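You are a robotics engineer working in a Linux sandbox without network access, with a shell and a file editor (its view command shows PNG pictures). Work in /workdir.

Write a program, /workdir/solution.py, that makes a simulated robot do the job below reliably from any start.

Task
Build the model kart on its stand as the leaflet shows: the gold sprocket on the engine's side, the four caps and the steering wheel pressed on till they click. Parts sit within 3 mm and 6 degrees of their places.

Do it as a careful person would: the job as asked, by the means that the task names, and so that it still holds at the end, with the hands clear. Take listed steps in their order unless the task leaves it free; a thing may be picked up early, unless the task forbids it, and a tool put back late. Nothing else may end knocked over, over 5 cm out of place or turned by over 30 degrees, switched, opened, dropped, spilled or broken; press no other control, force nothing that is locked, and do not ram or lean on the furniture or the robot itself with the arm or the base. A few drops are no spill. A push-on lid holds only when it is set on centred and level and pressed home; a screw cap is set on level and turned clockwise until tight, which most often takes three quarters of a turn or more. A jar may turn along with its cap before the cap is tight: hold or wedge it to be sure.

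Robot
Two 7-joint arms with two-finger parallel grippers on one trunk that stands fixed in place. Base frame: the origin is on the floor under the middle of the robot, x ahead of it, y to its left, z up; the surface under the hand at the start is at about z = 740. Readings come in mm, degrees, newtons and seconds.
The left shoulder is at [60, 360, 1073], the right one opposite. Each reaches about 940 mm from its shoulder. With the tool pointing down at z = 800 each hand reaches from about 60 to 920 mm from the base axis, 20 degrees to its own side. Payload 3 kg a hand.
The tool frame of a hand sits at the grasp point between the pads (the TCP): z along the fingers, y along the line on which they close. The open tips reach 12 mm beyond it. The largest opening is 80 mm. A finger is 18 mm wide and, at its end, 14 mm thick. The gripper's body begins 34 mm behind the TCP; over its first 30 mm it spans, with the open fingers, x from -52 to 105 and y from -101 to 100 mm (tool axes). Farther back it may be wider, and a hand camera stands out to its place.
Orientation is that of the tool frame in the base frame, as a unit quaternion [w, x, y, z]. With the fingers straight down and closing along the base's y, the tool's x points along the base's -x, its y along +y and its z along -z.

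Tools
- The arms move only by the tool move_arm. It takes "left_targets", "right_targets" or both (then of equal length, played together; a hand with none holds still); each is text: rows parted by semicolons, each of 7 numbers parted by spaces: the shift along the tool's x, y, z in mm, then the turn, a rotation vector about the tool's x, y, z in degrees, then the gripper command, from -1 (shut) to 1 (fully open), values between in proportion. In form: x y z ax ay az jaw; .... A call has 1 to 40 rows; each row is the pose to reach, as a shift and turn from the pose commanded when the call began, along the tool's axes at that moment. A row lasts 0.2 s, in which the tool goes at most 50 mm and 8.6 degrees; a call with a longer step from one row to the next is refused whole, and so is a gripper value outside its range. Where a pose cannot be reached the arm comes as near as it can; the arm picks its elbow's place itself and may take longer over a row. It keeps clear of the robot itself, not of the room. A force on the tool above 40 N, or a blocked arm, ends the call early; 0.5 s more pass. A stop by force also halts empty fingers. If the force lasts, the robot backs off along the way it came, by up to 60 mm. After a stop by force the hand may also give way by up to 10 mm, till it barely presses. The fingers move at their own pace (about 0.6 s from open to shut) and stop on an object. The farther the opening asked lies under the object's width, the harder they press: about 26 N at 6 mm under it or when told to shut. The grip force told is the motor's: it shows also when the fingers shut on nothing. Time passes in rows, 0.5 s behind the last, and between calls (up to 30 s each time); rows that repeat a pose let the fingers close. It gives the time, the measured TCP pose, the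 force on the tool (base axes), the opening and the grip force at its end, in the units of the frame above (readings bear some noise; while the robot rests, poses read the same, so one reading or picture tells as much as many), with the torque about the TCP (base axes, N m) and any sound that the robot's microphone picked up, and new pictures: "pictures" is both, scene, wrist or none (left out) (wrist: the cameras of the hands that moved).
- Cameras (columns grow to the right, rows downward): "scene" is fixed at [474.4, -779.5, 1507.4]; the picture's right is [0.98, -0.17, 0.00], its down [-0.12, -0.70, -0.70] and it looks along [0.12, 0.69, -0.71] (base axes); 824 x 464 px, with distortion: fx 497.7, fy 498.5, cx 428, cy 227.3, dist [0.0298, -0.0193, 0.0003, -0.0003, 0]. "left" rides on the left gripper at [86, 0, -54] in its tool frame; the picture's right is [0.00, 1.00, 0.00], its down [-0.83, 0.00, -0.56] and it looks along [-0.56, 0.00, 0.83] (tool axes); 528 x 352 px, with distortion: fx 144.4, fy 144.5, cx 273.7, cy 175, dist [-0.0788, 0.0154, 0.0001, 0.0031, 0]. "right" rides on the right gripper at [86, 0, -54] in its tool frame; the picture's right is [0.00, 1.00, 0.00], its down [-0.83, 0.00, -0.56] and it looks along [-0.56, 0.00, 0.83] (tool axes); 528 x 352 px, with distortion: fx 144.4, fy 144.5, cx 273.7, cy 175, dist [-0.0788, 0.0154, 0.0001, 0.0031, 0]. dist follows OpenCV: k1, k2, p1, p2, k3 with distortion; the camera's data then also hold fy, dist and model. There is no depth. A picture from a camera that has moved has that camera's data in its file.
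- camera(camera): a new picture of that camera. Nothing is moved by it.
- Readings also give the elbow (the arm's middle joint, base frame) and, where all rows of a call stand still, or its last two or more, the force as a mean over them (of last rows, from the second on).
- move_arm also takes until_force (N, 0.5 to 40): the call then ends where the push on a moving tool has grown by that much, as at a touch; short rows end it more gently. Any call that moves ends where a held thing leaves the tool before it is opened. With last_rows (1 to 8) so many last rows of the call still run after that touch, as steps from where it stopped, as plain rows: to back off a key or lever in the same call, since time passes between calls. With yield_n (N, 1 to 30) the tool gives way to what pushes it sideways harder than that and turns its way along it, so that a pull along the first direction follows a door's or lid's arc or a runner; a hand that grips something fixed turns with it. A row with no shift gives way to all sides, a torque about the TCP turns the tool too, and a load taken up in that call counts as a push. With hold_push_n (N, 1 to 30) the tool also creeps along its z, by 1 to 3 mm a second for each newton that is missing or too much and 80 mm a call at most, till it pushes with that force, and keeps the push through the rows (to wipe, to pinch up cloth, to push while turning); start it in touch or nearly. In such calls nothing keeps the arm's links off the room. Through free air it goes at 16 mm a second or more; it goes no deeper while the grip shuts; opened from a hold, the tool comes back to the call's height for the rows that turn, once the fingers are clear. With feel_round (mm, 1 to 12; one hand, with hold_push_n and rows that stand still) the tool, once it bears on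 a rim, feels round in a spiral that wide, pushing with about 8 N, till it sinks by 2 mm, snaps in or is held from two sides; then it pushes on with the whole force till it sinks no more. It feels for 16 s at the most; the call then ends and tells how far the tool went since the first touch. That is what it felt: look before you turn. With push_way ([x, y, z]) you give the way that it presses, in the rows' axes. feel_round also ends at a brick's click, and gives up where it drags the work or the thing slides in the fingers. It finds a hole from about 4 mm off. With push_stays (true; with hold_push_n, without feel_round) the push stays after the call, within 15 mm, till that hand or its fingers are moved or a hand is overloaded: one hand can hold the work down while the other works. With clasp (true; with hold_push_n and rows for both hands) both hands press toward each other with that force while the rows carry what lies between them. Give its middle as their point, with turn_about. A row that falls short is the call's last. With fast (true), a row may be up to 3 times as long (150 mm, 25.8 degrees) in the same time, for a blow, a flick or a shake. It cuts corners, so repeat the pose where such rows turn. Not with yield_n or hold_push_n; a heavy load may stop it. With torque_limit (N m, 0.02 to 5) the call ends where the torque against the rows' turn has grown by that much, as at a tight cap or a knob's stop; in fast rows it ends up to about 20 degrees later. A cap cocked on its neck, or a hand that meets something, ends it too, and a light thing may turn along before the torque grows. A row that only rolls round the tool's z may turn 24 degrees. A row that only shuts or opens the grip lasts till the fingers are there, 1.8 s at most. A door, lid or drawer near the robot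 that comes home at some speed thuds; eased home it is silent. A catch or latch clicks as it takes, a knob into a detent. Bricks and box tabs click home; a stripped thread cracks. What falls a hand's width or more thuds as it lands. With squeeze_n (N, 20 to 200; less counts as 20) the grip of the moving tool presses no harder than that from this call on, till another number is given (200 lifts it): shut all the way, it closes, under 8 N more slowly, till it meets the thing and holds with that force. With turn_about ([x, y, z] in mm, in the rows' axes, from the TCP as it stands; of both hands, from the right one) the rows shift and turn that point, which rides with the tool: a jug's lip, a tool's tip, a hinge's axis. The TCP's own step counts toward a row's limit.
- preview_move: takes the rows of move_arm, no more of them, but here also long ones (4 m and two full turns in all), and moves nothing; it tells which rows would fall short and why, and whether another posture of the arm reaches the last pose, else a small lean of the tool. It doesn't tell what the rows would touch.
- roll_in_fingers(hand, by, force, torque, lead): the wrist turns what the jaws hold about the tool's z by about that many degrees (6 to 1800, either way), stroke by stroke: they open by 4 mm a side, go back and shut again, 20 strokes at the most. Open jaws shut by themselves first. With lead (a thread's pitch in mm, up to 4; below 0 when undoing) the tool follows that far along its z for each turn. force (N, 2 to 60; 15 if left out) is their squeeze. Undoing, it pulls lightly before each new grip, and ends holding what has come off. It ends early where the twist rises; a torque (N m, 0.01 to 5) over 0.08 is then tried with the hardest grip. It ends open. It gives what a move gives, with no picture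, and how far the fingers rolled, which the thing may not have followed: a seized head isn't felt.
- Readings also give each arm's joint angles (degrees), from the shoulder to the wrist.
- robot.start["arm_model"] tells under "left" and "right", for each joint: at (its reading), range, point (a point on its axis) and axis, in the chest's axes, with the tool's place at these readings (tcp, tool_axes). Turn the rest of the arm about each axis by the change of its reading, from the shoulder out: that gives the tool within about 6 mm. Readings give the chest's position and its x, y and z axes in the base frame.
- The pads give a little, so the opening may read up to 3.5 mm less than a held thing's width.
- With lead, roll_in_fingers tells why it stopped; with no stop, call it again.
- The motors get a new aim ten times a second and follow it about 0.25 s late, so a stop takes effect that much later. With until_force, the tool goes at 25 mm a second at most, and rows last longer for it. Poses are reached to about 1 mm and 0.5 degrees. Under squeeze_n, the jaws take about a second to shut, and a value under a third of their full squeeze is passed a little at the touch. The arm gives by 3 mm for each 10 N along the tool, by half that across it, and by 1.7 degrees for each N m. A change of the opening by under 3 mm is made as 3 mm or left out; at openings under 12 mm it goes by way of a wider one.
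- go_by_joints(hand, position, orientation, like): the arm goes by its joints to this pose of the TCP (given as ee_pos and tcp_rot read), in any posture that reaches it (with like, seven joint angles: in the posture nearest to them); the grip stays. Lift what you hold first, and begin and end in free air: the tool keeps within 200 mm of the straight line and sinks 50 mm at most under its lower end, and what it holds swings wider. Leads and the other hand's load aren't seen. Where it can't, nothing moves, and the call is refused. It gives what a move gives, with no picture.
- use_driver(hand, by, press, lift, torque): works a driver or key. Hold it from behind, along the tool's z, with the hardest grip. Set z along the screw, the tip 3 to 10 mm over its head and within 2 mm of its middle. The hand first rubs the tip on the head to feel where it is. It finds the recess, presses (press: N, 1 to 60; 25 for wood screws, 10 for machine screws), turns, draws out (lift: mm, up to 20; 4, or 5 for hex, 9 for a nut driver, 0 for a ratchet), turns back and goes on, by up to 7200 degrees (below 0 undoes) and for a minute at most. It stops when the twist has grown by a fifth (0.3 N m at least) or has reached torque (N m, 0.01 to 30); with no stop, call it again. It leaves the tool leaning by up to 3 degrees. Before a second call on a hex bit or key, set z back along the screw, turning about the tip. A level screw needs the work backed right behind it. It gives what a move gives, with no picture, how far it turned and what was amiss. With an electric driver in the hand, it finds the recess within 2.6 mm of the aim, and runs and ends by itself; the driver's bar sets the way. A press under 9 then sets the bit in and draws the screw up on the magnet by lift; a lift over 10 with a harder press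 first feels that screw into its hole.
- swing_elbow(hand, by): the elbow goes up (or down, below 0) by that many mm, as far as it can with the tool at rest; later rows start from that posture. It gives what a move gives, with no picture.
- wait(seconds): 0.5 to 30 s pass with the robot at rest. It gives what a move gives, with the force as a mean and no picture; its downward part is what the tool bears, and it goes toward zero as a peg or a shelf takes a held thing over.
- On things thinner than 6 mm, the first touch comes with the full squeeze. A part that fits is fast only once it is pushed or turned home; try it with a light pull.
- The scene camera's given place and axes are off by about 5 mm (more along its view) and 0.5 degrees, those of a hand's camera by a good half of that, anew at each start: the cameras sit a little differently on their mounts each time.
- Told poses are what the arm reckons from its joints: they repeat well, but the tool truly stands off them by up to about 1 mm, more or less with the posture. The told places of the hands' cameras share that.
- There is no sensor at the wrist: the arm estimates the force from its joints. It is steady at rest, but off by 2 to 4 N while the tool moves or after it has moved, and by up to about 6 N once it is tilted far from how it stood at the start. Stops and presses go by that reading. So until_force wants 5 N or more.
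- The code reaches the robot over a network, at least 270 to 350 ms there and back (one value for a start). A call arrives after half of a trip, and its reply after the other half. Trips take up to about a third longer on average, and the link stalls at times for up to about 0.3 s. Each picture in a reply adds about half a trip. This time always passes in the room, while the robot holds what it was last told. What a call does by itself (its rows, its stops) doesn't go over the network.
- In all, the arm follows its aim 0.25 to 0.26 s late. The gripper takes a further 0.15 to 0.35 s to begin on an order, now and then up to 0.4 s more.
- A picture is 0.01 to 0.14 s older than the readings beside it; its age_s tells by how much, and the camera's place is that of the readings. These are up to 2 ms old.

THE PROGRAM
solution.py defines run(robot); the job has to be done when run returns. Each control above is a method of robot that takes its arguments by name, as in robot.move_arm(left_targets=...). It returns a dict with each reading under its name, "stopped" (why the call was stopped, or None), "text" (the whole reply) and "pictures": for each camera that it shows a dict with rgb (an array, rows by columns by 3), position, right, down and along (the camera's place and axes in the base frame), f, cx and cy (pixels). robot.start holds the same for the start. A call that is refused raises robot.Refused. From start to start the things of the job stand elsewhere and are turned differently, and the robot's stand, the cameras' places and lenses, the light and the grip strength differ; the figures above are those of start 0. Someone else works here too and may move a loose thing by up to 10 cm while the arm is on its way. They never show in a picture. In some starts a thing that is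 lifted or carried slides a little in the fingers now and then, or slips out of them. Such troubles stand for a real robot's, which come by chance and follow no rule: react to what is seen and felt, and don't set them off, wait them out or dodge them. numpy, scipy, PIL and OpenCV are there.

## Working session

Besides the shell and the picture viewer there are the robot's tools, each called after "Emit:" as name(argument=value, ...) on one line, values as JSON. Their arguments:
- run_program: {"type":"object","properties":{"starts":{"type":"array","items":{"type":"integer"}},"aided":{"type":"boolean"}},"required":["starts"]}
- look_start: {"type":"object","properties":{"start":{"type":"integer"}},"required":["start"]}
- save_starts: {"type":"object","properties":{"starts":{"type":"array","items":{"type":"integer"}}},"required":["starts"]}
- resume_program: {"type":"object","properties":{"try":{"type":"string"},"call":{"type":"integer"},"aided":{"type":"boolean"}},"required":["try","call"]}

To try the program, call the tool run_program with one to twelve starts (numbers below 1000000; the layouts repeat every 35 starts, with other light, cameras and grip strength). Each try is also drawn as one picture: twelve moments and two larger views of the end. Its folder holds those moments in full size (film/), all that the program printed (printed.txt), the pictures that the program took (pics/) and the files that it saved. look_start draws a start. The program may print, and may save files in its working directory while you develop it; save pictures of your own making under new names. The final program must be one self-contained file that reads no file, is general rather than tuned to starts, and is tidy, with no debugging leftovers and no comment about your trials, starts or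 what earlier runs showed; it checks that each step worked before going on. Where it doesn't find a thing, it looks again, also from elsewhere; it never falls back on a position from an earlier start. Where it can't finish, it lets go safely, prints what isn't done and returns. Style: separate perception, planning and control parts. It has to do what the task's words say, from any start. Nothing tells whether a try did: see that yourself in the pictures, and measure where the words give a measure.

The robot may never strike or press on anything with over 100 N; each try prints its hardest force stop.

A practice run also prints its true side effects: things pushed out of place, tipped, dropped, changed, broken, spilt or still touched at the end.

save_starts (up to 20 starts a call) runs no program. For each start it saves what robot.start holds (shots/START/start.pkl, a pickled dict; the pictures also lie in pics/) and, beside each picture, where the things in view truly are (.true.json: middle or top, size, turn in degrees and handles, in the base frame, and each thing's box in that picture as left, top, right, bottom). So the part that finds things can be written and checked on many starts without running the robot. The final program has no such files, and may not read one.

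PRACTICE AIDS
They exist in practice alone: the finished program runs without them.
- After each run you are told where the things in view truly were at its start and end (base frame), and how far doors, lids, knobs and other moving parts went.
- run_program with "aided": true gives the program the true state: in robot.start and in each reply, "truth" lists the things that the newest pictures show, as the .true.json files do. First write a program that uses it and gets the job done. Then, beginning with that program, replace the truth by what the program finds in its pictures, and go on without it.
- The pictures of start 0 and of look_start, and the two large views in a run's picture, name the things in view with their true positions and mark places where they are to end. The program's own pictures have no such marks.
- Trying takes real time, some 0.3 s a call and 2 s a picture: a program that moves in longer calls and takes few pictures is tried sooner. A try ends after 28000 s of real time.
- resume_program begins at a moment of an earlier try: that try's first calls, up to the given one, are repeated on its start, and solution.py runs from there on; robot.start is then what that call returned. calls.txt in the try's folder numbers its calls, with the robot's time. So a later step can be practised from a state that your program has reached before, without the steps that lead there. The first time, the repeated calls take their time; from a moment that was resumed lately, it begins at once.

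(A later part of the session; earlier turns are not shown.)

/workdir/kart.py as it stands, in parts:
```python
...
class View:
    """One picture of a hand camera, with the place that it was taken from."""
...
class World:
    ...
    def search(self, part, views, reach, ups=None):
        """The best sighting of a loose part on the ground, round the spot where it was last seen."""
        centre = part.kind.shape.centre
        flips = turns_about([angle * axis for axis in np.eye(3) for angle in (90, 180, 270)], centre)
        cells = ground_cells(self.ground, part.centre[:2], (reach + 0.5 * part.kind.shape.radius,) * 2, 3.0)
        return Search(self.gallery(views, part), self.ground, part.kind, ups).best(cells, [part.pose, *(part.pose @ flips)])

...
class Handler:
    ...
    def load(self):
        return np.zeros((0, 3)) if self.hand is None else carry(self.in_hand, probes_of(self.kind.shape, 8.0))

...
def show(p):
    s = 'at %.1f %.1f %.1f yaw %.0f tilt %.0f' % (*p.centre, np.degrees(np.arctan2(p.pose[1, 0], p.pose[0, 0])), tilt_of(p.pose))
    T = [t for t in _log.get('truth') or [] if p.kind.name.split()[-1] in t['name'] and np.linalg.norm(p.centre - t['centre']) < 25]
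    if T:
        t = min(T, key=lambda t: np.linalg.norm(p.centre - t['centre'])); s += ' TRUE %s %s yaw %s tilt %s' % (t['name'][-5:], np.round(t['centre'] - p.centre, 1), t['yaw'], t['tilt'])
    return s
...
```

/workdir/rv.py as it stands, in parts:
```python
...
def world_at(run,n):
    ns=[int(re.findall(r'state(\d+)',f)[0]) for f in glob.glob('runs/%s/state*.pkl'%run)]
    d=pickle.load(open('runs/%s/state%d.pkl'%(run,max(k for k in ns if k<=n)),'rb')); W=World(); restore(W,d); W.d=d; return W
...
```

View /workdir/v/a.png

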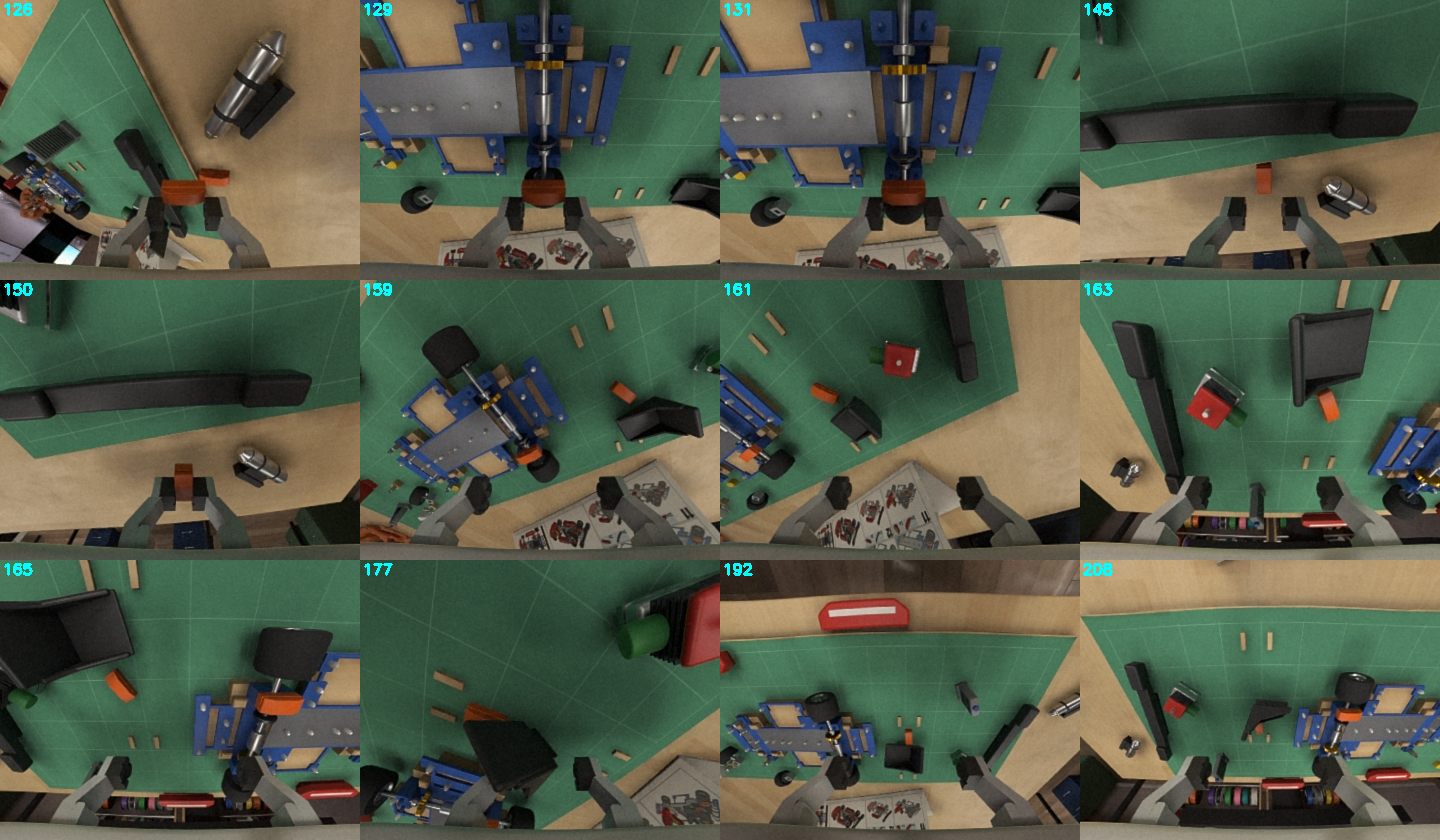

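```bash
cd /workdir && cat rv.py; cat src/50_world.py src/85_scout.py
```

```text
from sv import *
import json,re
def world_at(run,n):
    ns=[int(re.findall(r'state(\d+)',f)[0]) for f in glob.glob('runs/%s/state*.pkl'%run)]
    d=pickle.load(open('runs/%s/state%d.pkl'%(run,max(k for k in ns if k<=n)),'rb')); W=World(); restore(W,d); W.d=d; return W
def view_at(run,W,n,opening=None):
    k=re.findall(r'#(\d+) pic',open('runs/%s/log.txt'%run).read()).index(str(n)); f=[g for g in sorted(glob.glob('runs/%s/pics/*.json'%run),key=lambda g:int(g.split('/')[-1].split('_')[0])) if '/000_' not in g][k]; c=json.load(open(f)); c['rgb']=cv2.imread(f[:-4]+'png')[...,::-1].copy(); h=f.split('_')[-1][:-5]
    if opening is None:
        L=open('runs/%s/log.txt'%run).read(); L=L[:L.index('#%d pic'%n)]; opening=float(re.findall(r'#\d+ t\d+ \w+ %s .* w([\d.]+) '%h[0],L)[-1])
    return View(W.cameras[h],c,opening)
def save(ims,name,cols=4):
    while len(ims)%cols: ims.append(np.zeros_like(ims[0]))
    cv2.imwrite('v/'+name,np.vstack([np.hstack(ims[i:i+cols]) for i in range(0,len(ims),cols)]))
def pics_of(run):
    L=open('runs/%s/log.txt'%run).read(); ns=[int(n) for n in re.findall(r'#(\d+) pic',L)]
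    fs=[g for g in sorted(glob.glob('runs/%s/pics/*.json'%run),key=lambda g:int(g.split('/')[-1].split('_')[0])) if '/000_' not in g]
    return dict(zip(ns,fs)),L
def survey_views(run):
    P,L=pics_of(run); n=int(re.findall(r'checkpoint (\d+)',L)[0]); W=world_at(run,n)
    return W,[view_at(run,W,k,80.0) for k in P if k<=n]
# ======================================================================================
# Perception: what lies where
# ======================================================================================

SURE_SCORE, FAIR_SCORE, GOOD_SCORE = 0.7, 0.82, 1.05
ANY_WAY_UP = spread_directions(60)


def find_leaflet(gallery, ground):
    """The pose of the leaflet behind the board, or None."""
    face = [(0.51 * z, y, z) for z in (8, 25, 45) for y in np.linspace(-203, 203, 9)]
    beside = [(-8, y, 0) for y in np.linspace(-200, 200, 9)] + [(0.51 * z, y, z) for z in (8, 25, 45) for y in (-220, 220)]
    signs = np.r_[np.ones(len(face)) / len(face), -np.ones(len(beside)) / len(beside)]
    best = np.array([*ground.pose[:2, 3] + [BOARD_HALF[1] + 70, 0], 0.0])
    for reach, counts in (((70, 360, 12), (15, 37, 7)), ((10, 20, 4), (9, 9, 9))):
        tried = best + list(itertools.product(*map(np.linspace, -np.array(reach), reach, counts)))
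        poses = turns_about(np.outer(tried[:, 2], UP), shifts=np.c_[tried[:, :2], np.full(len(tried), ground.table)])
        points = carry(poses, face + beside).reshape(-1, 3)
        scores = gallery.votes_at(points, gallery.nearest(points, 3), PAPER).reshape(len(poses), -1) @ signs
        best = tried[np.argmax(scores)]
    return poses[np.argmax(scores)] if scores.max() > 0.3 else None


def place_in_hand(kind, in_hand, view):
    """Two sightings of a held part: about where it was gripped, and the best one if it has slid or pivoted since."""
    tool = view.tool
    pose, pad = tool @ in_hand, carry(tool, PAD_MIDDLE * UP)
    across = unit(np.cross(tool[:3, 1], UP))
    axes = np.c_[across, tool[:3, 1], np.cross(across, tool[:3, 1])]
    moves = np.array(list(itertools.product(range(-12, 13, 2), [0], range(-30, 5, 2), range(-18, 19, 6))), float)
    slid = turns_about(np.outer(moves[:, 3], axes[:, 1]), pad, moves[:, :3] @ axes.T) @ pose
    scores = Gallery([view]).likeness(looks_of(kind), slid, np.zeros((len(slid), 1), int)) - 0.003 * np.abs(moves).sum(1)
    found = [sighting_near(kind, Prior(start, (0.6, 0.3, 1.2, 0.7, 3, 0.7), axes), [view], point=carry(inverse(start), pad))
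             for start in (pose, shift(z=-4) @ pose, *distinct(kind, slid, scores, 5, 4, 8),
                           *kind.back_to_front(pose, kind.shape.centre))]
    gaps = np.array([gap_between(one.pose, pose, carry(inverse(pose), pad)) for one in found[1:]])
    far = [one for one, gap in zip(found[1:], gaps) if gap[0] > 3 or gap[1] > 7]
    near = max((one for one in found if one not in far), key=lambda one: one.score + 0.07 * (one is found[0]))
    return near, max([near, *(one for one in far if one.centre[2] < near.centre[2] + 1)], key=lambda one: one.score)


class World:
    """The chassis, the things round it, and the parts that are still loose or already fitted."""

    def __init__(self):
        self.cameras = {}
        self.chassis = self.ground = self.leaflet = None
        self.loose, self.fitted = [], []

    def bodies(self, *without):
        """All that is known to be there, but for some loose parts or the parts at some places."""
        fixed = [(CHASSIS.shape, self.chassis), (HOLDERS, self.ground.pose)]
        fixed += [(LEAFLET.shape, self.leaflet)] if self.leaflet is not None else []
        left_out = set(map(id, without))
        return (fixed + [(kind.shape, self.chassis @ place) for kind, place in self.fitted if id(place) not in left_out]
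                + [part.body for part in self.loose if id(part) not in left_out])

    def gallery(self, views, without=None, see_through=False):
        return Gallery(views, [body for body in self.bodies(without) if body[0] not in (HOLDERS, LEAFLET.shape)], see_through)

    def set_up(self, shots, middle, mounts):
        """Calibrates the cameras and finds the chassis and the leaflet; gives the views, or None."""
        views = {}
        for hand, taken in shots.items():
            self.cameras[hand] = camera = Camera([picture for picture, _ in taken], mounts[hand])
            views[hand] = [View(camera, picture, opening) for picture, opening in taken]
            calibrate(views[hand])
        every = [view for group in views.values() for view in group]
        level = Ground(shift(*middle + DECK_OVER_MAT * UP))
        cells = ground_cells(level, middle[:2], (150, 150), 6)
        found = Search(Gallery(every), level, CHASSIS, [UP]).best(cells)
        if found is None or found.score < SURE_SCORE:
            return None
        for group in views.values():
            calibrate(group, found.pose)
        self.chassis = reconcile(views.values(), found.pose)
        self.ground = Ground(self.chassis)
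        self.leaflet = find_leaflet(Gallery(every), self.ground)
        return every

    def missing(self, kind):
        return sum(other is kind for other, _ in self.open_places()) - sum(part.kind is kind for part in self.loose)

    def take_stock(self, views):
        """Looks all over the table and on the kart for the parts that are not accounted for, at last also for leaning ones."""
        gallery = self.gallery(views)
        cells = ground_cells(self.ground, self.ground.pose[:2, 3], (330, 640))
        for enough, ups in ((SURE_SCORE, None), (FAIR_SCORE, ANY_WAY_UP)):
            for kind in SEARCH_ORDER:
                for _ in range(self.missing(kind)):
                    found = Search(gallery, self.ground, kind, ups).best(cells)
                    if found is not None and found.score > enough:
                        self.loose.append(found)
                        gallery.claim(*found.body)
            for kind in filter(self.missing, SEARCH_ORDER):
                found = self.search_on_top(Sighting(kind, self.chassis, 0), nearest_views(views, self.chassis, 10), 150, ups)
                if found.score > enough:
                    self.loose.append(found)
                    gallery.claim(*found.body)

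    def search(self, part, views, reach, ups=None):
        """The best sighting of a loose part on the ground, round the spot where it was last seen."""
        centre = part.kind.shape.centre
        flips = turns_about([angle * axis for axis in np.eye(3) for angle in (90, 180, 270)], centre)
        cells = ground_cells(self.ground, part.centre[:2], (reach + 0.5 * part.kind.shape.radius,) * 2, 3.0)
        return Search(self.gallery(views, part), self.ground, part.kind, ups).best(cells, [part.pose, *(part.pose @ flips)])

    def search_on_top(self, part, views, reach, ups=None):
        """As search, for a part that may lie on the kart or on other things."""
        terrain = Terrain(self.ground, self.bodies(part), part.centre, (reach + 120,) * 2, 2.0, (0,))
        cells = ground_cells(terrain, part.centre[:2], (reach + 0.5 * part.kind.shape.radius,) * 2, 3.0)
        return Search(self.gallery(views, part, True), terrain, part.kind, ups).best(cells, [part.pose])

    def find(self, part, views):
        """Looks for a loose part where it was last seen, and farther off and in odder poses unless it shows well there.

        Gives None if it doesn't show at all.
        """
        found = self.search(part, views, 30)
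        for enough, reach, ups in ((GOOD_SCORE, 130, None), (FAIR_SCORE, 100, ANY_WAY_UP)):
            if found.score < enough:
                rivals = found, self.search(part, views, reach, ups), self.search_on_top(part, views, 100, ups)
                found = max(rivals, key=lambda rival: rival.score)
        return found if found.score > SURE_SCORE else None

    def confirm(self, part, pose, views, last):
        """The part's pose with the help of one more view; None if that shows it no longer there."""
        shape = part.kind.shape
        others = nearby(self.bodies(part), part.centre, shape.radius + 80)
        alone = Fit(shape, Prior(pose, (1, 1, 1, 2, 2, 2)), [last], others)
        flat = abs(pose[2, :3] @ looks_of(part.kind).rests[:, 2, :3].T).max() > 0.9999
        spread = (1, 1, 0.5, 0.2, 0.2, 2) if flat else (1, 1, 1, 2, 2, 2)
        fit = Fit(shape, Prior(pose, spread), [*views, last], others, (2, 1.5), most=300)
        note("confirm", tell(inverse(pose) @ alone.pose), round(alone.agreement, 2), tell(inverse(pose) @ fit.pose), round(fit.agreement, 2), show(Sighting(part.kind, fit.pose, 0)))  #dev
        return fit.pose if alone.agreement > 0.5 * fit.agreement and gap_between(alone.pose, pose, shape.centre)[0] < 3 else None

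    def follow_chassis(self, views, others=()):
        """The chassis as these views show it; if it has moved, so has all that lies on its board."""
        others = [*others, *((kind.shape, self.chassis @ place) for kind, place in self.fitted)]
        fit = Fit(CHASSIS.shape, Prior(self.chassis, (2, 2, 0.8, 0.25, 0.25, 0.6)), views, others, (6, 4, 2.5, 1.5), most=1200)
        note("chassis", tell(inverse(self.chassis) @ fit.pose), round(fit.agreement, 2), round(fit.length))  #dev
        if gap_between(fit.pose, self.chassis)[0] > 2.5 and fit.agreement > 0.4:
            slid = shift(z=self.chassis[2, 3] - fit.pose[2, 3]) @ Ground(fit.pose).pose @ inverse(Ground(self.chassis).pose)
            for part in self.loose:
                if self.ground.beyond_edge(part.centre) < 0:
                    part.pose = slid @ part.pose
            self.chassis = slid @ self.chassis
            self.ground = Ground(self.chassis)
        return fit.pose

    def open_places(self):
        """The kinds and places that are still to be filled, in their order."""
        return [(kind, place) for kind in BUILD_ORDER for place in kind.places
                if not any(place is taken for _, taken in self.fitted)]

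    def fallen(self, kind, pose):
        """A guess at how a part lies that fell from a pose."""
        corners = carry(pose, kind.shape.corners)
        return Sighting(kind, shift(z=-self.ground.clearance(corners).min()) @ pose, 0)

    def inspect(self, kind, goal, views, without):
        """How a part sits that was left at its goal: on its pegs, hanging on top of one or both, or back to front."""
        others = nearby(self.bodies(without), goal[:3, 3], kind.shape.radius + 80)
        cocked = turns_about(np.vstack([np.eye(3)[:2], -np.eye(3)[:2]]) * 220 / (kind.shape.radius - 5), goal[:3, 3], 4 * UP)
        starts = [goal, shift(z=kind.depth) @ goal, *(cocked @ goal if kind.shape.radius > 20 else ()),
                  *kind.back_to_front(goal, np.zeros(3))]
        sightings = [sighting_near(kind, Prior(start, (0.7, 0.7, 2, 4, 4, 3)), views, others, np.zeros(3)) for start in starts]
        found = max(sightings, key=lambda one: one.score + 0.07 * (one is sightings[0]))
        note("inspect", kind.name, len(views), tell(inverse(goal) @ found.pose), round(found.score, 2), found.is_at(goal), show(found))  #dev
        return found

    def ready_places(self):
        """The open places that wait for no other part."""
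        waiting = self.open_places()
        return [(kind, place) for kind, place in waiting if not any(other is kind.sits_on for other, _ in waiting)]

    def removable(self):
        """The kinds and places of the fitted parts that nothing holds down."""
        return [(kind, place) for kind, place in self.fitted
                if not kind.clicks and not any(other.sits_on is kind for other, _ in self.fitted)]

    def take_off(self, place, found):
        """Notes that the part which was fitted at a place is loose again."""
        self.fitted = [(kind, taken) for kind, taken in self.fitted if taken is not place]
        self.loose.append(found)


# ======================================================================================
# Control: looking
# ======================================================================================

class Trouble(Exception):
    """The job can't go on."""


class Scout:
    """Takes the cameras to where they are needed and keeps the world up to date."""

    def __init__(self, pilot):
        self.pilot, self.arms, self.world = pilot, pilot.arms, pilot.world

    def view(self, hand):
        return View(self.world.cameras[hand], *self.arms.shoot(hand))

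    def _sweep(self, middle):
        shots = {}
        for hand in HANDS:
            self.arms.asked[hand] = FULL_OPENING
            tools = survey_tools(self.arms.kinematics[hand], hand, middle)
            shots[hand] = [self.arms.shoot(hand) for tool in tools if self.pilot.go(hand, tool)]
        return shots

    def first_survey(self):
        """Finds the chassis, the leaflet and the parts."""
        pictures = list(self.arms.robot.start["pictures"].values())
        for attempt in range(3):
            middle = mat_middle(pictures)
            if middle is not None:
                shots = self._sweep(middle)
                self.arms.align()
                views = self.world.set_up(shots, middle, self.arms.mounts)
                if views is not None:
                    self.arms.follow_cameras(self.world.cameras)
                    self.world.take_stock(views)
                    return
                pictures = [picture for taken in shots.values() for picture, _ in taken]
            else:
                for hand in HANDS:
                    self.pilot.go(hand, shift(500, (150 + 150 * attempt) * SIDE[hand], 1150) @ DOWN)
                    pictures.append(self.arms.shoot(hand)[0])
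        raise Trouble("the chassis wasn't found")

    def survey(self, offset=(0, 0, 0)):
        """Looks at the whole table anew."""
        shots = self._sweep(self.world.chassis[:3, 3] + offset)
        self.world.loose = []
        self.world.take_stock([View(self.world.cameras[hand], *shot) for hand in HANDS for shot in shots[hand]])

    def look_at(self, point, **wishes):
        """Two close views of a point."""
        hand, tools = close_tools(self.pilot.planner(), point, **wishes)
        if hand is not None:
            self.arms.asked[hand] = FULL_OPENING
            tools.sort(key=lambda tool: gap_between(tool, self.arms.pose(hand))[0])
        return [self.view(hand) for tool in tools if self.pilot.go(hand, tool)]

    def examine(self, part, liked=None):
        """Looks closely at a loose part and notes how it lies; gives the views, or None if it isn't where they look.

        liked: the stop at which it will likely be taken.
        """
        world, views = self.world, []
        for _ in range(2):
            views += self.look_at(part.centre, liked=liked, unlike=part.seen_from, away=70 if part.score else 110)
            part.seen_from = views[-1].tool if views else None
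            found = world.find(part, views) if views else None
            note("examine", part.kind.name, found and (round(found.score, 2), np.round(part.kind.gap(found.pose, part.pose), 1), show(found)))  #dev
            if found is None or np.linalg.norm(found.centre - part.centre) > 25:
                views = []
            if found is not None:
                as_before = part.score > SURE_SCORE and part.upright
                part.pose, part.score = found.pose, found.score
                if views and as_before and found.score > GOOD_SCORE and found.upright:
                    break
        if found is None:
            world.loose.remove(part)
        return views or None

    def check_kart(self):
        """Looks the kart over; a part that is no longer at its place counts as loose again. Tells whether all are."""
        world, views, count = self.world, [], len(self.world.fitted)
        for ahead in (70, -70):
            views += self.look_at(carry(world.chassis, [ahead, 0, 25]), unlike=views[-1].tool if views else None, away=90)
        chassis = world.follow_chassis(views) if views else None
        for kind, place in world.removable() if views else ():
            if found := self.doubt(kind, chassis @ place, views, place):
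                world.take_off(place, found)
        return len(world.fitted) == count

    def doubt(self, kind, goal, views, entry):
        """How a part lies if neither these views nor closer ones show it at its goal; else None.

        entry: the sighting or place under which the world knows the part.
        """
        found = self.world.inspect(kind, goal, views, entry)
        if not found.is_at(goal) and (views := self.look_at(carry(goal, kind.shape.centre))):
            found = self.world.inspect(kind, goal, views, entry)
        return None if found.is_at(goal) else found
```

```bash
cd /workdir && cat src/80_arms.py; ./sl.sh 044_start223 138 200 150 | head -50
```

```text
# ======================================================================================
# Control: the arms
# ======================================================================================

TOUCH, MOST_ROWS = 7.0, 40
SOUNDS = {"snap": 1, "click": 1, "pop": -1}


class Slip(Exception):
    """What a hand held has left its fingers or moved in them."""


class Arms:
    """Moves the hands and keeps the newest readings; clicks counts the push fits heard to go home and not to come off."""

    def __init__(self, robot):
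        self.robot = robot
        self.biases, self.camera_biases = dict.fromkeys(HANDS, np.zeros(3)), dict.fromkeys(HANDS, np.zeros(3))
        self._read(robot.start)
        self.pairs = {hand: [(self.pose(hand), camera_pose(robot.start["pictures"][hand]))] for hand in HANDS}
        self.mounts = {hand: mount_of(self.pairs[hand])[0] for hand in HANDS}
        self.kinematics = {hand: Kinematics(robot.start, hand) for hand in HANDS}
        self.asked = dict.fromkeys(HANDS, FULL_OPENING)
        self.held_widths = {}
        self.clicks = 0

    def _read(self, reply):
        self.reply = reply
        self.poses = {hand: shift(*self.biases[hand] + self.camera_biases[hand]) @ self._told_pose(hand) for hand in HANDS}

    def _told_pose(self, hand):
        w, x, y, z = self.reply[hand + "_tcp_rot"]
        return frame(self.reply[hand + "_ee_pos"], Rotation.from_quat([x, y, z, w]).as_matrix())

    def _moved(self, hand, reply):
        self._read(reply)
        self.clicks += sum(change * reply.get("heard", "").count(sound) for sound, change in SOUNDS.items())
        if hand in self.held_widths and abs(self.opening(hand) - self.held_widths[hand]) > 3:
            self.held_widths[hand] = self.opening(hand)
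            raise Slip
        return not reply["stopped"]

    def align(self):
        """Brings the hands' readings into line with the told places of their cameras."""
        for hand in HANDS:
            self.mounts[hand], self.biases[hand] = mount_of(self.pairs[hand])
        self._read(self.reply)

    def follow_cameras(self, cameras):
        """Corrects the hands' readings by the biases that were found for their cameras."""
        self.camera_biases = {hand: camera.bias for hand, camera in cameras.items()}
        self._read(self.reply)

    def pose(self, hand):
        return self.poses[hand]

    def opening(self, hand):
        return self.reply[hand + "_grip_width"]

    def joints(self, hand):
        return np.array(self.reply[hand + "_joint angles"])

    def is_at(self, hand, goal, slack=3.0):
        distance, angle = gap_between(self.pose(hand), goal)
        return distance < slack and angle < 0.7 * slack

    def _rows(self, hand, steps, **options):
        jaw = 2 * self.asked[hand] / FULL_OPENING - 1
        rows = np.c_[steps[:, :3, 3], rotvec(steps), np.full(len(steps), jaw)]
        text = "; ".join(" ".join(f"{value:.3f}" for value in row) for row in rows)
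        return self._moved(hand, self.robot.move_arm(**{hand + "_targets": text}, **options))

    def glide(self, hand, *goals, step=42.0, swing=7.5, rest=0, **options):
        """Goes in straight lines through the goals and rests for some rows, unless something stops it."""
        while goals:
            poses = in_steps([self.pose(hand), *goals], step, swing) + [goals[-1]] * rest
            poses, goals = poses[:MOST_ROWS], poses[MOST_ROWS:]
            if not self._rows(hand, inverse(self.pose(hand)) @ poses, **options) or not self.is_at(hand, poses[-1], 5):
                return

    def creep(self, hand, goal, step=4.0, force=TOUCH):
        """Goes slowly and stops at a touch; tells whether it got to the goal."""
        self.glide(hand, goal, step=step, swing=3, rest=1, until_force=force)
        return self.is_at(hand, goal, 2)

    def set_opening(self, hand, opening):
        self.held_widths.pop(hand, None)
        self.asked[hand] = opening
        self._rows(hand, np.eye(4)[None])

    def grip(self, hand, width):
        """Shuts the fingers; tells whether they hold something of that width."""
        self.set_opening(hand, 0)
        if -3 < self.opening(hand) - width < 2.5:
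            self.held_widths[hand] = self.opening(hand)
        return hand in self.held_widths

    def push_down(self, hand, force, rows, **options):
        down = (self.pose(hand)[:3, :3].T @ -UP).tolist()
        self._rows(hand, np.array([np.eye(4)] * rows), hold_push_n=force, push_way=down, **options)

    def go_by_joints(self, hand, goal):
        x, y, z, w = Rotation.from_matrix(goal[:3, :3]).as_quat()
        like = self.kinematics[hand].solve([goal])[0][0]
        try:
            self._moved(hand, self.robot.go_by_joints(hand=hand, position=goal[:3, 3].tolist(),
                                                      orientation=[w, x, y, z], like=like.tolist()))
        except self.robot.Refused:
            return False
        return self.is_at(hand, goal, 5)

    def is_mirrored(self, hand):
        """Whether the shoulder has turned round, which leaves its first joint little room."""
        return abs(self.joints(hand)[2]) > 100

    def raise_elbow(self, hand):
        """Takes the elbow back up if it has wandered to one side."""
        usual = self.kinematics[hand].solve([self.pose(hand)])[0][0]
        if abs(usual[4] - self.joints(hand)[4]) > 45:
            note("elbow", hand, usual.round(), self.joints(hand).round(), self.reply[hand + "_elbow"])  #dev
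            with contextlib.suppress(self.robot.Refused):
                self._moved(hand, self.robot.swing_elbow(hand=hand, by=300))
            note("      now", self.joints(hand).round(), self.reply[hand + "_elbow"])  #dev

    def shoot(self, hand):
        """A picture from a hand's camera, and the opening of its fingers."""
        picture = self.robot.camera(camera=hand)["pictures"][hand]
        self.pairs[hand].append((self._told_pose(hand), camera_pose(picture)))
        note("      settle", tell(inverse(self.poses[hand]) @ shift(*self.camera_biases[hand]) @ camera_pose(picture) @ inverse(self.mounts[hand])), picture["age_s"])  #dev
        self.poses[hand] = shift(*self.camera_biases[hand]) @ camera_pose(picture) @ inverse(self.mounts[hand])
        return picture, self.opening(hand)


class Pilot:
    """Takes the hands through free air; the one that isn't working is parked."""

    def __init__(self, arms, world):
        self.arms, self.world = arms, world
        self.out = set(HANDS)

    def planner(self, part=None, **options):
        return Planner(self.world, self.arms.kinematics, part, **options)

    def park(self, hand):
        """Takes an empty hand out of the way."""
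        self._travel(hand, parking(hand), hand_probes(self.arms.opening(hand)))
        self.out.discard(hand)

    def go(self, hand, goal, load=np.zeros((0, 3)), alone=True):
        """Brings the hand, with the points of its load, to the goal; tells whether it got there."""
        for other in self.out - {hand} if alone else ():
            self.park(other)
        self.out.add(hand)
        probes = np.vstack([hand_probes(self.arms.opening(hand)), finger_probes(np.array(self.arms.asked[hand])), load])
        return self._travel(hand, goal, probes)

    def _travel(self, hand, goal, probes):
        if self.arms.is_mirrored(hand):
            self._unwind(hand, goal)
        self.arms.raise_elbow(hand)
        return self._follow(hand, goal, probes) or (self._unwind(hand, goal) and self._follow(hand, goal, probes))

    def _follow(self, hand, goal, probes):
        arms = self.arms
        room = self.planner().room if self.world.chassis is not None else None
        arms.glide(hand, *route(arms.kinematics[hand], room, arms.pose(hand), arms.joints(hand), goal, probes), rest=1)
        return arms.is_at(hand, goal, 5)

    def _unwind(self, hand, goal):
        """Goes up into free air, and there by its joints into a posture that suits the goal."""
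        note("go failed", hand, gap_between(self.arms.pose(hand), goal), self.arms.joints(hand))  #dev
        arms, kinematics = self.arms, self.arms.kinematics[hand]
        eased = shift(z=50) @ kinematics.eased(arms.pose(hand), arms.joints(hand))
        arms.glide(hand, eased, in_free_air(kinematics, eased))
        return arms.pose(hand)[2, 3] > FREE_HEIGHT - 60 and arms.go_by_joints(hand, in_free_air(kinematics, goal))


   #139 pic l
confirm [-0.0 -0.1 -0.2 | 0.3 0.1 0.1] 0.78 [-0.0 -0.0 -0.2 | 0.0 0.0 -0.1] 0.85 at 741.4 143.7 756.8 yaw 120 tilt 0
   #140 t295 move l 8r {'until_force': 7.0} -> [741.1, 143.5, 765.7] F[-2.1, 1.0, -0.9] w44.1  
reach True [0.0 -0.4 -0.2 | -0.3 -0.2 0.2]
grip 29.6 30.00
   #142 t299 move l 6r {'until_force': 14.0} -> [741.4, 142.9, 781.6] F[-2.2, 0.5, -0.8] w29.6  
   #144 pic l
in hand [-0.3 -0.0 0.0 | -0.1 0.1 0.2] 1.38 at 740.9 143.5 796.6 yaw 120 tilt 0
   #146 pic l
in hand [0.1 0.0 0.2 | -0.1 -0.4 0.1] 1.36 at 649.1 15.1 820.3 yaw 90 tilt 0
   #147 t306 move l 6r {'until_force': 10.5} -> [650.2, 13.6, 812.3] F[0.2, 0.8, -0.6] w29.6  
   #148 pic l
in hand [-0.1 -0.0 0.0 | -0.0 -0.0 0.0] 1.33 at 649.4 14.1 803.2 yaw 90 tilt 0
chassis [0.5 -0.0 0.4 | 0.1 -0.1 -0.2] 0.65 4186
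aim [-0.6 0.0 11.5 | -0.0 -0.1 0.3]
   #149 t308 move l 2r {'until_force': 7.0} -> [650.6, 14.6, 809.9] F[0.3, 0.7, 0.0] w29.6  
   #150 t309 move l 2r {'until_force': 7.0} -> [649.2, 13.6, 810.0] F[0.5, 1.5, -0.6] w29.6  
   #151 t312 move l 17r {'until_force': 7.0} -> [649.9, 14.2, 801.9] F[0.0, 1.5, 0.2] w29.6 row 10 TOUCH
down [-0.  -0.   1.5]
   #152 t315 move l 12r {'hold_push_n': 20} -> [649.6, 13.9, 800.4] F[-8.5, 6.2, 19.7] w29.6  {'heard': 'snap'}
   #153 t317 move l 5r {'hold_push_n': 4} -> [649.6, 13.9, 800.4] F[-2.0, 1.8, 3.8] w29.6  
== checkpoint 155 fitted 3 real 306 cpu 41 MB 441
===== front wheel
make way? kingpin cap None
   #158 pic r
   #160 pic r
examine kingpin cap (1.61, array([0.6, 0.7]), 'at 764.3 -174.3 756.5 yaw -121 tilt 0 TRUE n cap [-0.3  0.3 -0.5] yaw -9.0 tilt 0')
   #162 pic r
confirm [-0.2 -0.3 -0.6 | 0.0 0.1 -0.0] 0.64 [-0.2 -0.3 -0.5 | -0.0 0.0 -0.0] 0.74 at 764.1 -174.1 756.0 yaw -106 tilt 0 TRUE n cap [-0.1  0.1  0. ] y
   #163 t349 move r 8r {'until_force': 7.0} -> [765.1, -173.8, 763.9] F[0.1, -0.3, 0.0] w29.2  
reach True [-0.4 0.6 -0.0 | -0.1 0.0 0.0]
grip 14.0 15.07
   #165 t352 move r 6r {'until_force': 14.0} -> [764.4, -174.5, 780.3] F[0.5, 1.1, -0.9] w14.0  
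   #167 pic r
in hand [-0.0 -0.0 -1.0 | -0.0 -0.5 0.0] 1.2 at 763.7 -174.3 797.1 yaw -106 tilt 1 TRUE n cap [-0.7 -0.7 -0.1] yaw -8.0 tilt 0
   #168 t356 move r 3r {'until_force': 14.0} -> [764.4, -174.7, 809.0] F[-0.2, 0.1, -0.7] w14.0  
   #170 t362 move r 7r {'until_force': 7.0} -> [710.5, -425.8, 768.2] F[0.7, 0.3, 0.4] w14.0  
   #171 t364 move r 8r {'until_force': 7.0} -> [711.5, -426.6, 763.7] F[-0.4, 0.9, 3.0] w14.0  
make way? front wheel 1.2
   #175 pic r
   #177 pic r
examine front wheel (1.37, array([0.4, 0. ]), 'at 748.2 -246.0 768.1 yaw 127 tilt 0 TRUE wheel [-0.2  0.  -0.1] yaw 127.0 tilt 0')
plan front wheel ('right', True, False, 0.8, 41.20, 55.20, 52.20, '[749.7 -248.0 776.5 | 80.1 161.2 -0.0]', '[-2.5 13.6 15.4 | -180.0 -0.0 0.0]')
   #179 pic r
confirm [-0.1 -0.1 -0.7 | -0.1 0.2 0.6] 0.59 [-0.0 -0.0 -0.3 | 0.0 0.0 -0.0] 0.65 at 748.2 -246.0 767.8 yaw 127 tilt 0 TRUE wheel [-0.2  0.   0.2] yaw
   #180 t382 move r 8r {'until_force': 7.0} -> [749.9, -247.7, 775.9] F[0.6, 1.2, 0.2] w55.0  
   #181 t383 move r 2r {'until_force': 7.0} -> [749.3, -248.6, 775.2] F[0.8, 0.4, -0.1] w55.0  
reach True [-0.1 -0.7 -0.3 | 0.2 -0.4 0.2]
grip 40.6 41.20
   #183 t388 move r 6r {'until_force': 14.0} -> [749.0, -247.9, 791.0] F[1.8, -0.3, 0.7] w40.6  
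```

```bash
cd /workdir && export OMP_NUM_THREADS=1 OPENBLAS_NUM_THREADS=1; cat > t223.py <<'E'
from rv import *
W=world_at('044_start223',120)
def V(n,op=80.0):
    f=glob.glob('runs/043_start223/pics/%03d_*.json'%n)[0]; c=json.load(open(f)); c['rgb']=cv2.imread(f[:-4]+'png')[...,::-1].copy(); return View(W.cameras[f.split('_')[-1][:-5]],c,op)
seat=[p for p in W.loose if p.kind.name=='seat'][0]; print(show(seat))
W.loose=[p for p in W.loose if p.kind.name!='axle cap']
for ns in ((111,114,116,118),(140,142),(159,161),(163,165),(172,174),(177,),(179,181),(184,186),(195,197,205)):
    vs=[V(n) for n in ns]
    f=W.search(seat,vs,130)
    print(ns,round(f.score,2),show(f), [np.round(v.tool[:3,3]).tolist() for v in vs[:2]])
E
python t223.py; grep -n "examine seat\|examine axle cap\|plan axle" runs/044_start223/log.txt | cut -c1-190
```

```text
at 811.1 226.5 779.0 yaw -90 tilt 0
(111, 114, 116, 118) 0.64 at 811.1 226.2 779.4 yaw -91 tilt 0 [[668.0, 296.0, 819.0], [729.0, 399.0, 820.0]]
(140, 142) 0.13 at 811.4 150.7 778.6 yaw -121 tilt 5 [[763.0, 334.0, 815.0], [704.0, 437.0, 816.0]]
(159, 161) 1.47 at 785.7 158.8 779.3 yaw -81 tilt 0 [[725.0, 45.0, 865.0], [818.0, 207.0, 865.0]]
(163, 165) 1.44 at 786.2 158.5 779.3 yaw -81 tilt 0 [[705.0, 203.0, 825.0], [705.0, 85.0, 826.0]]
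(172, 174) 1.41 at 786.5 159.1 779.2 yaw -81 tilt 0 [[741.0, 75.0, 825.0], [801.0, 178.0, 826.0]]
(177,) 1.28 at 723.4 122.3 779.9 yaw -87 tilt 50 [[746.0, 135.0, 788.0]]
(179, 181) 1.07 at 723.4 122.8 781.1 yaw -88 tilt 50 [[706.0, 84.0, 826.0], [706.0, 202.0, 825.0]]
(184, 186) 1.47 at 720.5 123.6 781.1 yaw -97 tilt 45 [[801.0, 179.0, 825.0], [742.0, 75.0, 825.0]]
(195, 197, 205) 1.24 at 720.6 123.2 780.7 yaw -97 tilt 45 [[746.0, 127.0, 889.0], [746.0, 256.0, 889.0]]
152:examine axle cap (1.42, array([1.1, 3.6]), 'at 667.5 364.3 752.3 yaw 65 tilt 23 TRUE e cap [ 0.5 -0.3 -0.3] yaw 66.0 tilt 20')
159:examine axle cap (1.53, array([0.6, 2.7]), 'at 667.8 364.2 751.8 yaw -114 tilt 20 TRUE e cap [ 0.2 -0.2  0.2] yaw 66.0 tilt 20')
160:plan axle cap ('left', True, False, 2.9, 30.001111665580538, 44.00111166558054, 41.00111166558054, '[670.6 367.8 764.7 | -35.5 -170.2 28.2]', '[0.0 2.9 19.9 | 123.4 -123.4 8.1]')
199:examine axle cap (1.62, array([0.6, 0.4]), 'at 702.8 368.0 747.1 yaw 78 tilt 0 TRUE e cap [ 0.2  0.  -0.1] yaw -101.0 tilt 0')
200:plan axle cap ('left', False, False, 2.0, 12.001704565613181, 26.00170456561318, 26.00170456561318, '[703.3 370.4 755.5 | -113.8 139.5 -0.0]', '[2.5 0.0 14.9 | -0.0 -180.0 -0.0]')
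225:examine axle cap (1.76, array([0.7, 0.5]), 'at 741.1 143.8 757.2 yaw -60 tilt 0')
232:examine axle cap (1.8, array([0.3, 0.4]), 'at 741.4 143.7 756.9 yaw 120 tilt 0')
233:plan axle cap ('left', True, False, 1.4, 30.001111665580538, 44.00111166558054, 41.00111166558054, '[741.4 143.7 765.3 | 173.8 46.8 -0.0]', '[0.0 0.0 14.9 | 127.3 -127.3 -0.0]')
476:examine seat (1.26, array([0.5, 0.2]), 'at 811.3 226.8 779.3 yaw -90 tilt 0 TRUE  seat [-0.3  0.2 -0.3] yaw -90.0 tilt 0')
```

```bash
cd /workdir; cat src/62_terrain.py src/68_sights.py; sed -n 55,84p src/60_reach.py; grep -n "def route" -A32 src/*.py | cut -d- -f3- | head -60
```

```text
# ======================================================================================
# Planning: keeping clear of things
# The hand comes down and leaves straight up, so a map of heights tells all that matters.
# ======================================================================================

def tops(shape, pose, cells):
    """The height of a body's upper side over (x, y) cells; minus infinity beside it."""
    centre = carry(pose, shape.centre)
    eye = centre + 20000 * UP
    rays = unit(np.c_[cells, np.full(len(cells), centre[2])] - eye)
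    return eye[2] + shape.cast(carry(inverse(pose), eye), rays @ pose[:3, :3])[0] * rays[:, 2]


def thinned(points, spacing):
    return points[np.unique(np.floor(points / spacing).astype(int), axis=0, return_index=True)[1]]


def probes_of(shape, spacing):
    """Points that stand for a shape in checks of clearance."""
    return thinned(np.vstack([shape.corners, shape.edges[:, :3], shape.skin]), spacing)


ELBOW_ROOM = 50.0
FINGER_PROBES = probes_of(FINGER, 4.0)
WRIST_PROBES = np.vstack([spread_directions(40) * 62 - [0, 0, z] for z in (170, 220)])
PALM_PROBES = np.vstack([probes_of(PALM, 5.0)[probes_of(PALM, 5.0)[:, 2] > -50], probes_of(PALM, 12.0), WRIST_PROBES])


def finger_probes(openings, stride=1):
    """For each opening, points on both fingers in the tool's axes."""
    one = (FINGER_PROBES[::stride] + np.multiply.outer(openings, [0, 0.5, 0])[..., None, :]).astype(np.float32)
    return np.concatenate([one, one * np.float32([-1, -1, 1])], axis=-2)


def neighbours(part, pose, others):
    """Those of the other parts that are near a part if it is at a pose, the nearest first."""
    skin = cKDTree(carry(pose, part.kind.shape.skin))
    spaces = {other: skin.query(carry(other.pose, other.kind.shape.skin))[0].min() for other in others if other is not part}
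    return sorted((other for other in spaces if spaces[other] < ELBOW_ROOM), key=spaces.get)


def hand_probes(opening):
    return np.vstack([finger_probes(np.array(opening)), PALM_PROBES])


def tips_on(point, tool):
    """The tool pose, shifted so that the lowest edge of the shut fingers is at a point."""
    corners = np.vstack([carry(pose, shape.corners) for shape, pose in fingers(tool, 0)])
    return shift(*point - corners[corners[:, 2] < corners[:, 2].min() + 0.6].mean(0)) @ tool


class Terrain:
    """The heights of the ground and of bodies round a point, swollen by a row of margins."""

    def __init__(self, ground, bodies, middle, half, step=1.0, margins=(0, 1, 2, 3, 4, 6, 9)):
        self.corner, self.step, self.margins = np.array(middle[:2]) - half, step, np.array(margins)
        axes = [np.arange(low, low + 2 * reach, step) for low, reach in zip(self.corner, half)]
        self.grid = np.stack(np.meshgrid(*axes, indexing="ij"), axis=-1)
        self._raise(ground.height(self.grid).astype(np.float32), bodies)

    def cells(self, points):
        size = self.layers.shape[1:]
        rows, columns = (np.clip((points[..., k] - self.corner[k]) / self.step + 0.5, 0, size[k] - 1).astype(np.int32)
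                         for k in (0, 1))
        return rows * size[1] + columns

    def lift(self, points):
        """How far points have to rise to keep the widest margin."""
        return (self.layers[-1].ravel()[self.cells(points)] - points[..., 2]).max()

    def margin(self, poses, probes):
        """For each pose the widest margin that its probes keep; -1 where they touch something."""
        widest = np.full(len(poses), -1.0)
        for first in range(0, len(poses), 300):
            rows = np.arange(first, min(first + 300, len(poses)))
            points = carry(poses[rows], probes if probes.ndim == 2 else probes[rows])
            cells, levels = self.cells(points), points[..., 2]
            for margin, layer in zip(self.margins, self.layers):
                clear = (layer.ravel()[cells] < levels).all(1)
                rows, cells, levels = rows[clear], cells[clear], levels[clear]
                widest[rows] = margin
        return widest

    def _raise(self, heights, bodies):
        for shape, pose in bodies:
            corners = (carry(pose, shape.corners)[:, :2] - self.corner) / self.step
            window = tuple(slice(max(0, int(low)), max(0, int(high) + 2)) for low, high in zip(corners.min(0), corners.max(0)))
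            if heights[window].size:
                own = tops(shape.solid, pose, self.grid[window].reshape(-1, 2)).reshape(heights[window].shape)
                heights[window] = np.maximum(heights[window], own)
        discs = [cv2.getStructuringElement(cv2.MORPH_ELLIPSE, (2 * round(margin / self.step) + 1,) * 2) for margin in self.margins]
        self.plain = heights
        self.layers = np.array([cv2.dilate(heights, disc) + 0.6 + 0.3 * margin for disc, margin in zip(discs, self.margins)],
                               np.float32)

    def with_body(self, shape, pose):
        terrain = copy.copy(self)
        terrain._raise(self.plain.copy(), [(shape, pose)])
        return terrain

    def height(self, points):
        return self.plain.ravel()[self.cells(points)]

    def clearance(self, points):
        return np.maximum(points[..., 2] - self.height(points), -3)


# ======================================================================================
# Planning: where to look from
# ======================================================================================

SURVEY_HEIGHT, FREE_HEIGHT = 940.0, 1020.0


def parking(hand):
    return shift(430, 500 * SIDE[hand], 1050) @ DOWN


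def in_free_air(kinematics, tool):
    """The tool pose, brought high over the table and somewhat nearer to the shoulder."""
    outward = (tool[:3, 3] - kinematics.shoulder) * [1, 1, 0]
    return shift(*unit(outward) * min(0, 600 - np.linalg.norm(outward))) @ shift(z=FREE_HEIGHT - tool[2, 3]) @ tool


def leaning_out(kinematics, point, yaw, lean):
    """The hand pointing down, turned by the yaw and leaning with its tips away from the shoulder."""
    outward = unit((point - kinematics.shoulder) * [1, 1, 0])
    return turn(*lean * np.cross(outward, UP)) @ turn(z=yaw) @ DOWN


def survey_tools(kinematics, hand, middle):
    """Tool poses for pictures of one hand's half of the table, from the near side and from the far side."""
    columns = [y for y in middle[1] + np.linspace(-450, 450, 8) if y * SIDE[hand] > 0]
    tools = []
    for row, (ahead, facing) in enumerate(((-175, 0), (-35, 0), (95, 0), (150, 180))):
        for y in sorted(columns, key=abs, reverse=row % 2 == 0):
            spot = np.array([middle[0] + ahead, y, SURVEY_HEIGHT])
            outward = unit((spot - kinematics.shoulder) * [1, 1, 0])
            ways = np.array(list(itertools.product((0, 45, -45, 90, -90), (0, 15, 30), (-80, -40, 0, 40, 80, 120, 160))))
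            tried = np.array([leaning_out(kinematics, spot, facing + yaw, lean) for yaw, lean, _ in ways])
            tried[:, :3, 3] = spot - np.outer(ways[:, 2], outward) - tried[:, :3, :3] @ CAMERA_IN_TOOL[:3, 3]
            tried[:, 2, 3] = np.maximum(tried[:, 2, 3], SURVEY_HEIGHT - 50)
            costs = np.abs(ways) @ [1 / 90, 1 / 30, 1 / 60] + 2 * kinematics.solve(tried)[1]
            if np.isfinite(costs).any():
                tools.append(tried[np.argmin(costs)])
    return tools


def close_tools(planner, point, liked=None, unlike=None, away=70.0):
    """A hand and two poses from which it sees a point from either side.

    liked: a stop to stay near. unlike: a pose whose side of the point is to be avoided.
    """
    probes, best = hand_probes(FULL_OPENING)[::3], (np.inf, None, [])
    for hand in HANDS:
        ways = np.array(list(itertools.product(range(0, 360, 30), (0, 15, 30))))
        axes = np.array([shift(*point) @ leaning_out(planner.kinematics[hand], point, *way) for way in ways])
        costs = ways[:, 1] / 30 + (liked is not None and liked.hand != hand) * 2.0
        if liked is not None:
            costs += np.linalg.norm(rotvec(axes @ inverse(liked.tool)), axis=1) / 90
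        if unlike is not None:
            costs += 2.5 * axes[:, :3, 0] @ unlike[:3, 0]
        pairs = []
        for side in (-1, 1):
            tools = axes @ shift(-35, side * 0.85 * away, -away)
            lifts = np.array([max(0, planner.room.lift(carry(tool, probes))) for tool in tools])
            tools[:, 2, 3] += lifts
            costs = costs + lifts / 60 + planner.effort(hand, tools)
            pairs.append(tools)
        if costs.min() < best[0]:
            best = (costs.min(), hand, [tools[np.argmin(costs)] for tools in pairs])
    return best[1:]


        scale, stiff = np.array([1, 1, 1, 5, 5, 5.0]), np.array([1, 1, 0.15, 1, 1, 1, 1])
        for _ in range(24):
            joints = np.clip(joints, self.low + 5, self.high - 5)
            poses, slopes = self.forward(joints)
            askew = np.degrees(np.cross(poses[:, :3, :3], goals[:, :3, :3], axis=1).sum(2) / 2)
            miss = np.c_[goals[:, :3, 3] - poses[:, :3, 3], askew]
            slopes = slopes * scale[:, None] * stiff
            across = np.transpose(slopes, (0, 2, 1))
            step = (across @ np.linalg.solve(slopes @ across + 0.3 * np.eye(6), (miss * scale)[..., None]))[..., 0]
            joints = joints + step * stiff / np.maximum(1, np.abs(step).max(1, keepdims=True) / 20)
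        slack = np.minimum(joints - self.low, self.high - joints)
        slack[:, 3] = np.minimum(slack[:, 3], 1.2 * (joints[:, 3] - STRAIGHT_ELBOW))
        awkward = (np.maximum(0, 1 - slack / 35) ** 2).sum(1) + (joints[:, 2] / 60) ** 2
        reached = (np.abs(poses - goals)[:, :3] @ [150, 150, 150, 1]).max(1) < 2
        reached &= slack.min(1) > 3
        return joints, np.where(reached, awkward, np.inf)

    def eased(self, tool, joints):
        """The tool pose, rolled so that the last joint is well off its ends."""
        roll = np.clip(joints[6], self.low[6] + 40, self.high[6] - 40) - joints[6]
        return tool @ turn(z=roll * np.sign(self.axes[6] @ self.tool[:3, 2]))

    def wrists(self, joints):
        """Where the middle of the wrist is for rows of joint angles."""
        poses = np.tile(np.eye(4), (len(joints), 1, 1))
        for k in range(4):
            poses = poses @ turns_about(np.outer(joints[:, k] - self.at[k], self.axes[k]), self.points[k])
        return carry(poses, self.points[5])


src/66_planner.py:255:def route(kinematics, room, start, joints, goal, probes):
    """Waypoints that lead up, across and down to the goal, and keep the probes clear of things in the room."""
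    last = kinematics.solve([goal])[0][0]
    middle = kinematics.forward((last + joints)[None] / 2)[0][0]
    middle[:3, 3] = (start[:3, 3] + goal[:3, 3]) / 2
    across = np.array([start, middle, goal] if abs(last[6] - joints[6]) > 90 else [start, goal])
    routes = []
    for back in (0, 50, 100):
        way = np.array([across[0], *(shift(-back) @ across), across[-1]] if back else across)
        while room is not None and (lift := room.lift(carry(np.array(in_steps([way[0], *way], 12, 5)), probes))) > -HEADROOM:
            way[:, 2, 3] = np.maximum(way[:, 2, 3], way[:, 2, 3].min() + lift + HEADROOM + 3)
        routes.append((way[:, 2, 3].min() + 0.5 * back, [*way, goal]))
    return min(routes, key=lambda way: way[0])[1]
```

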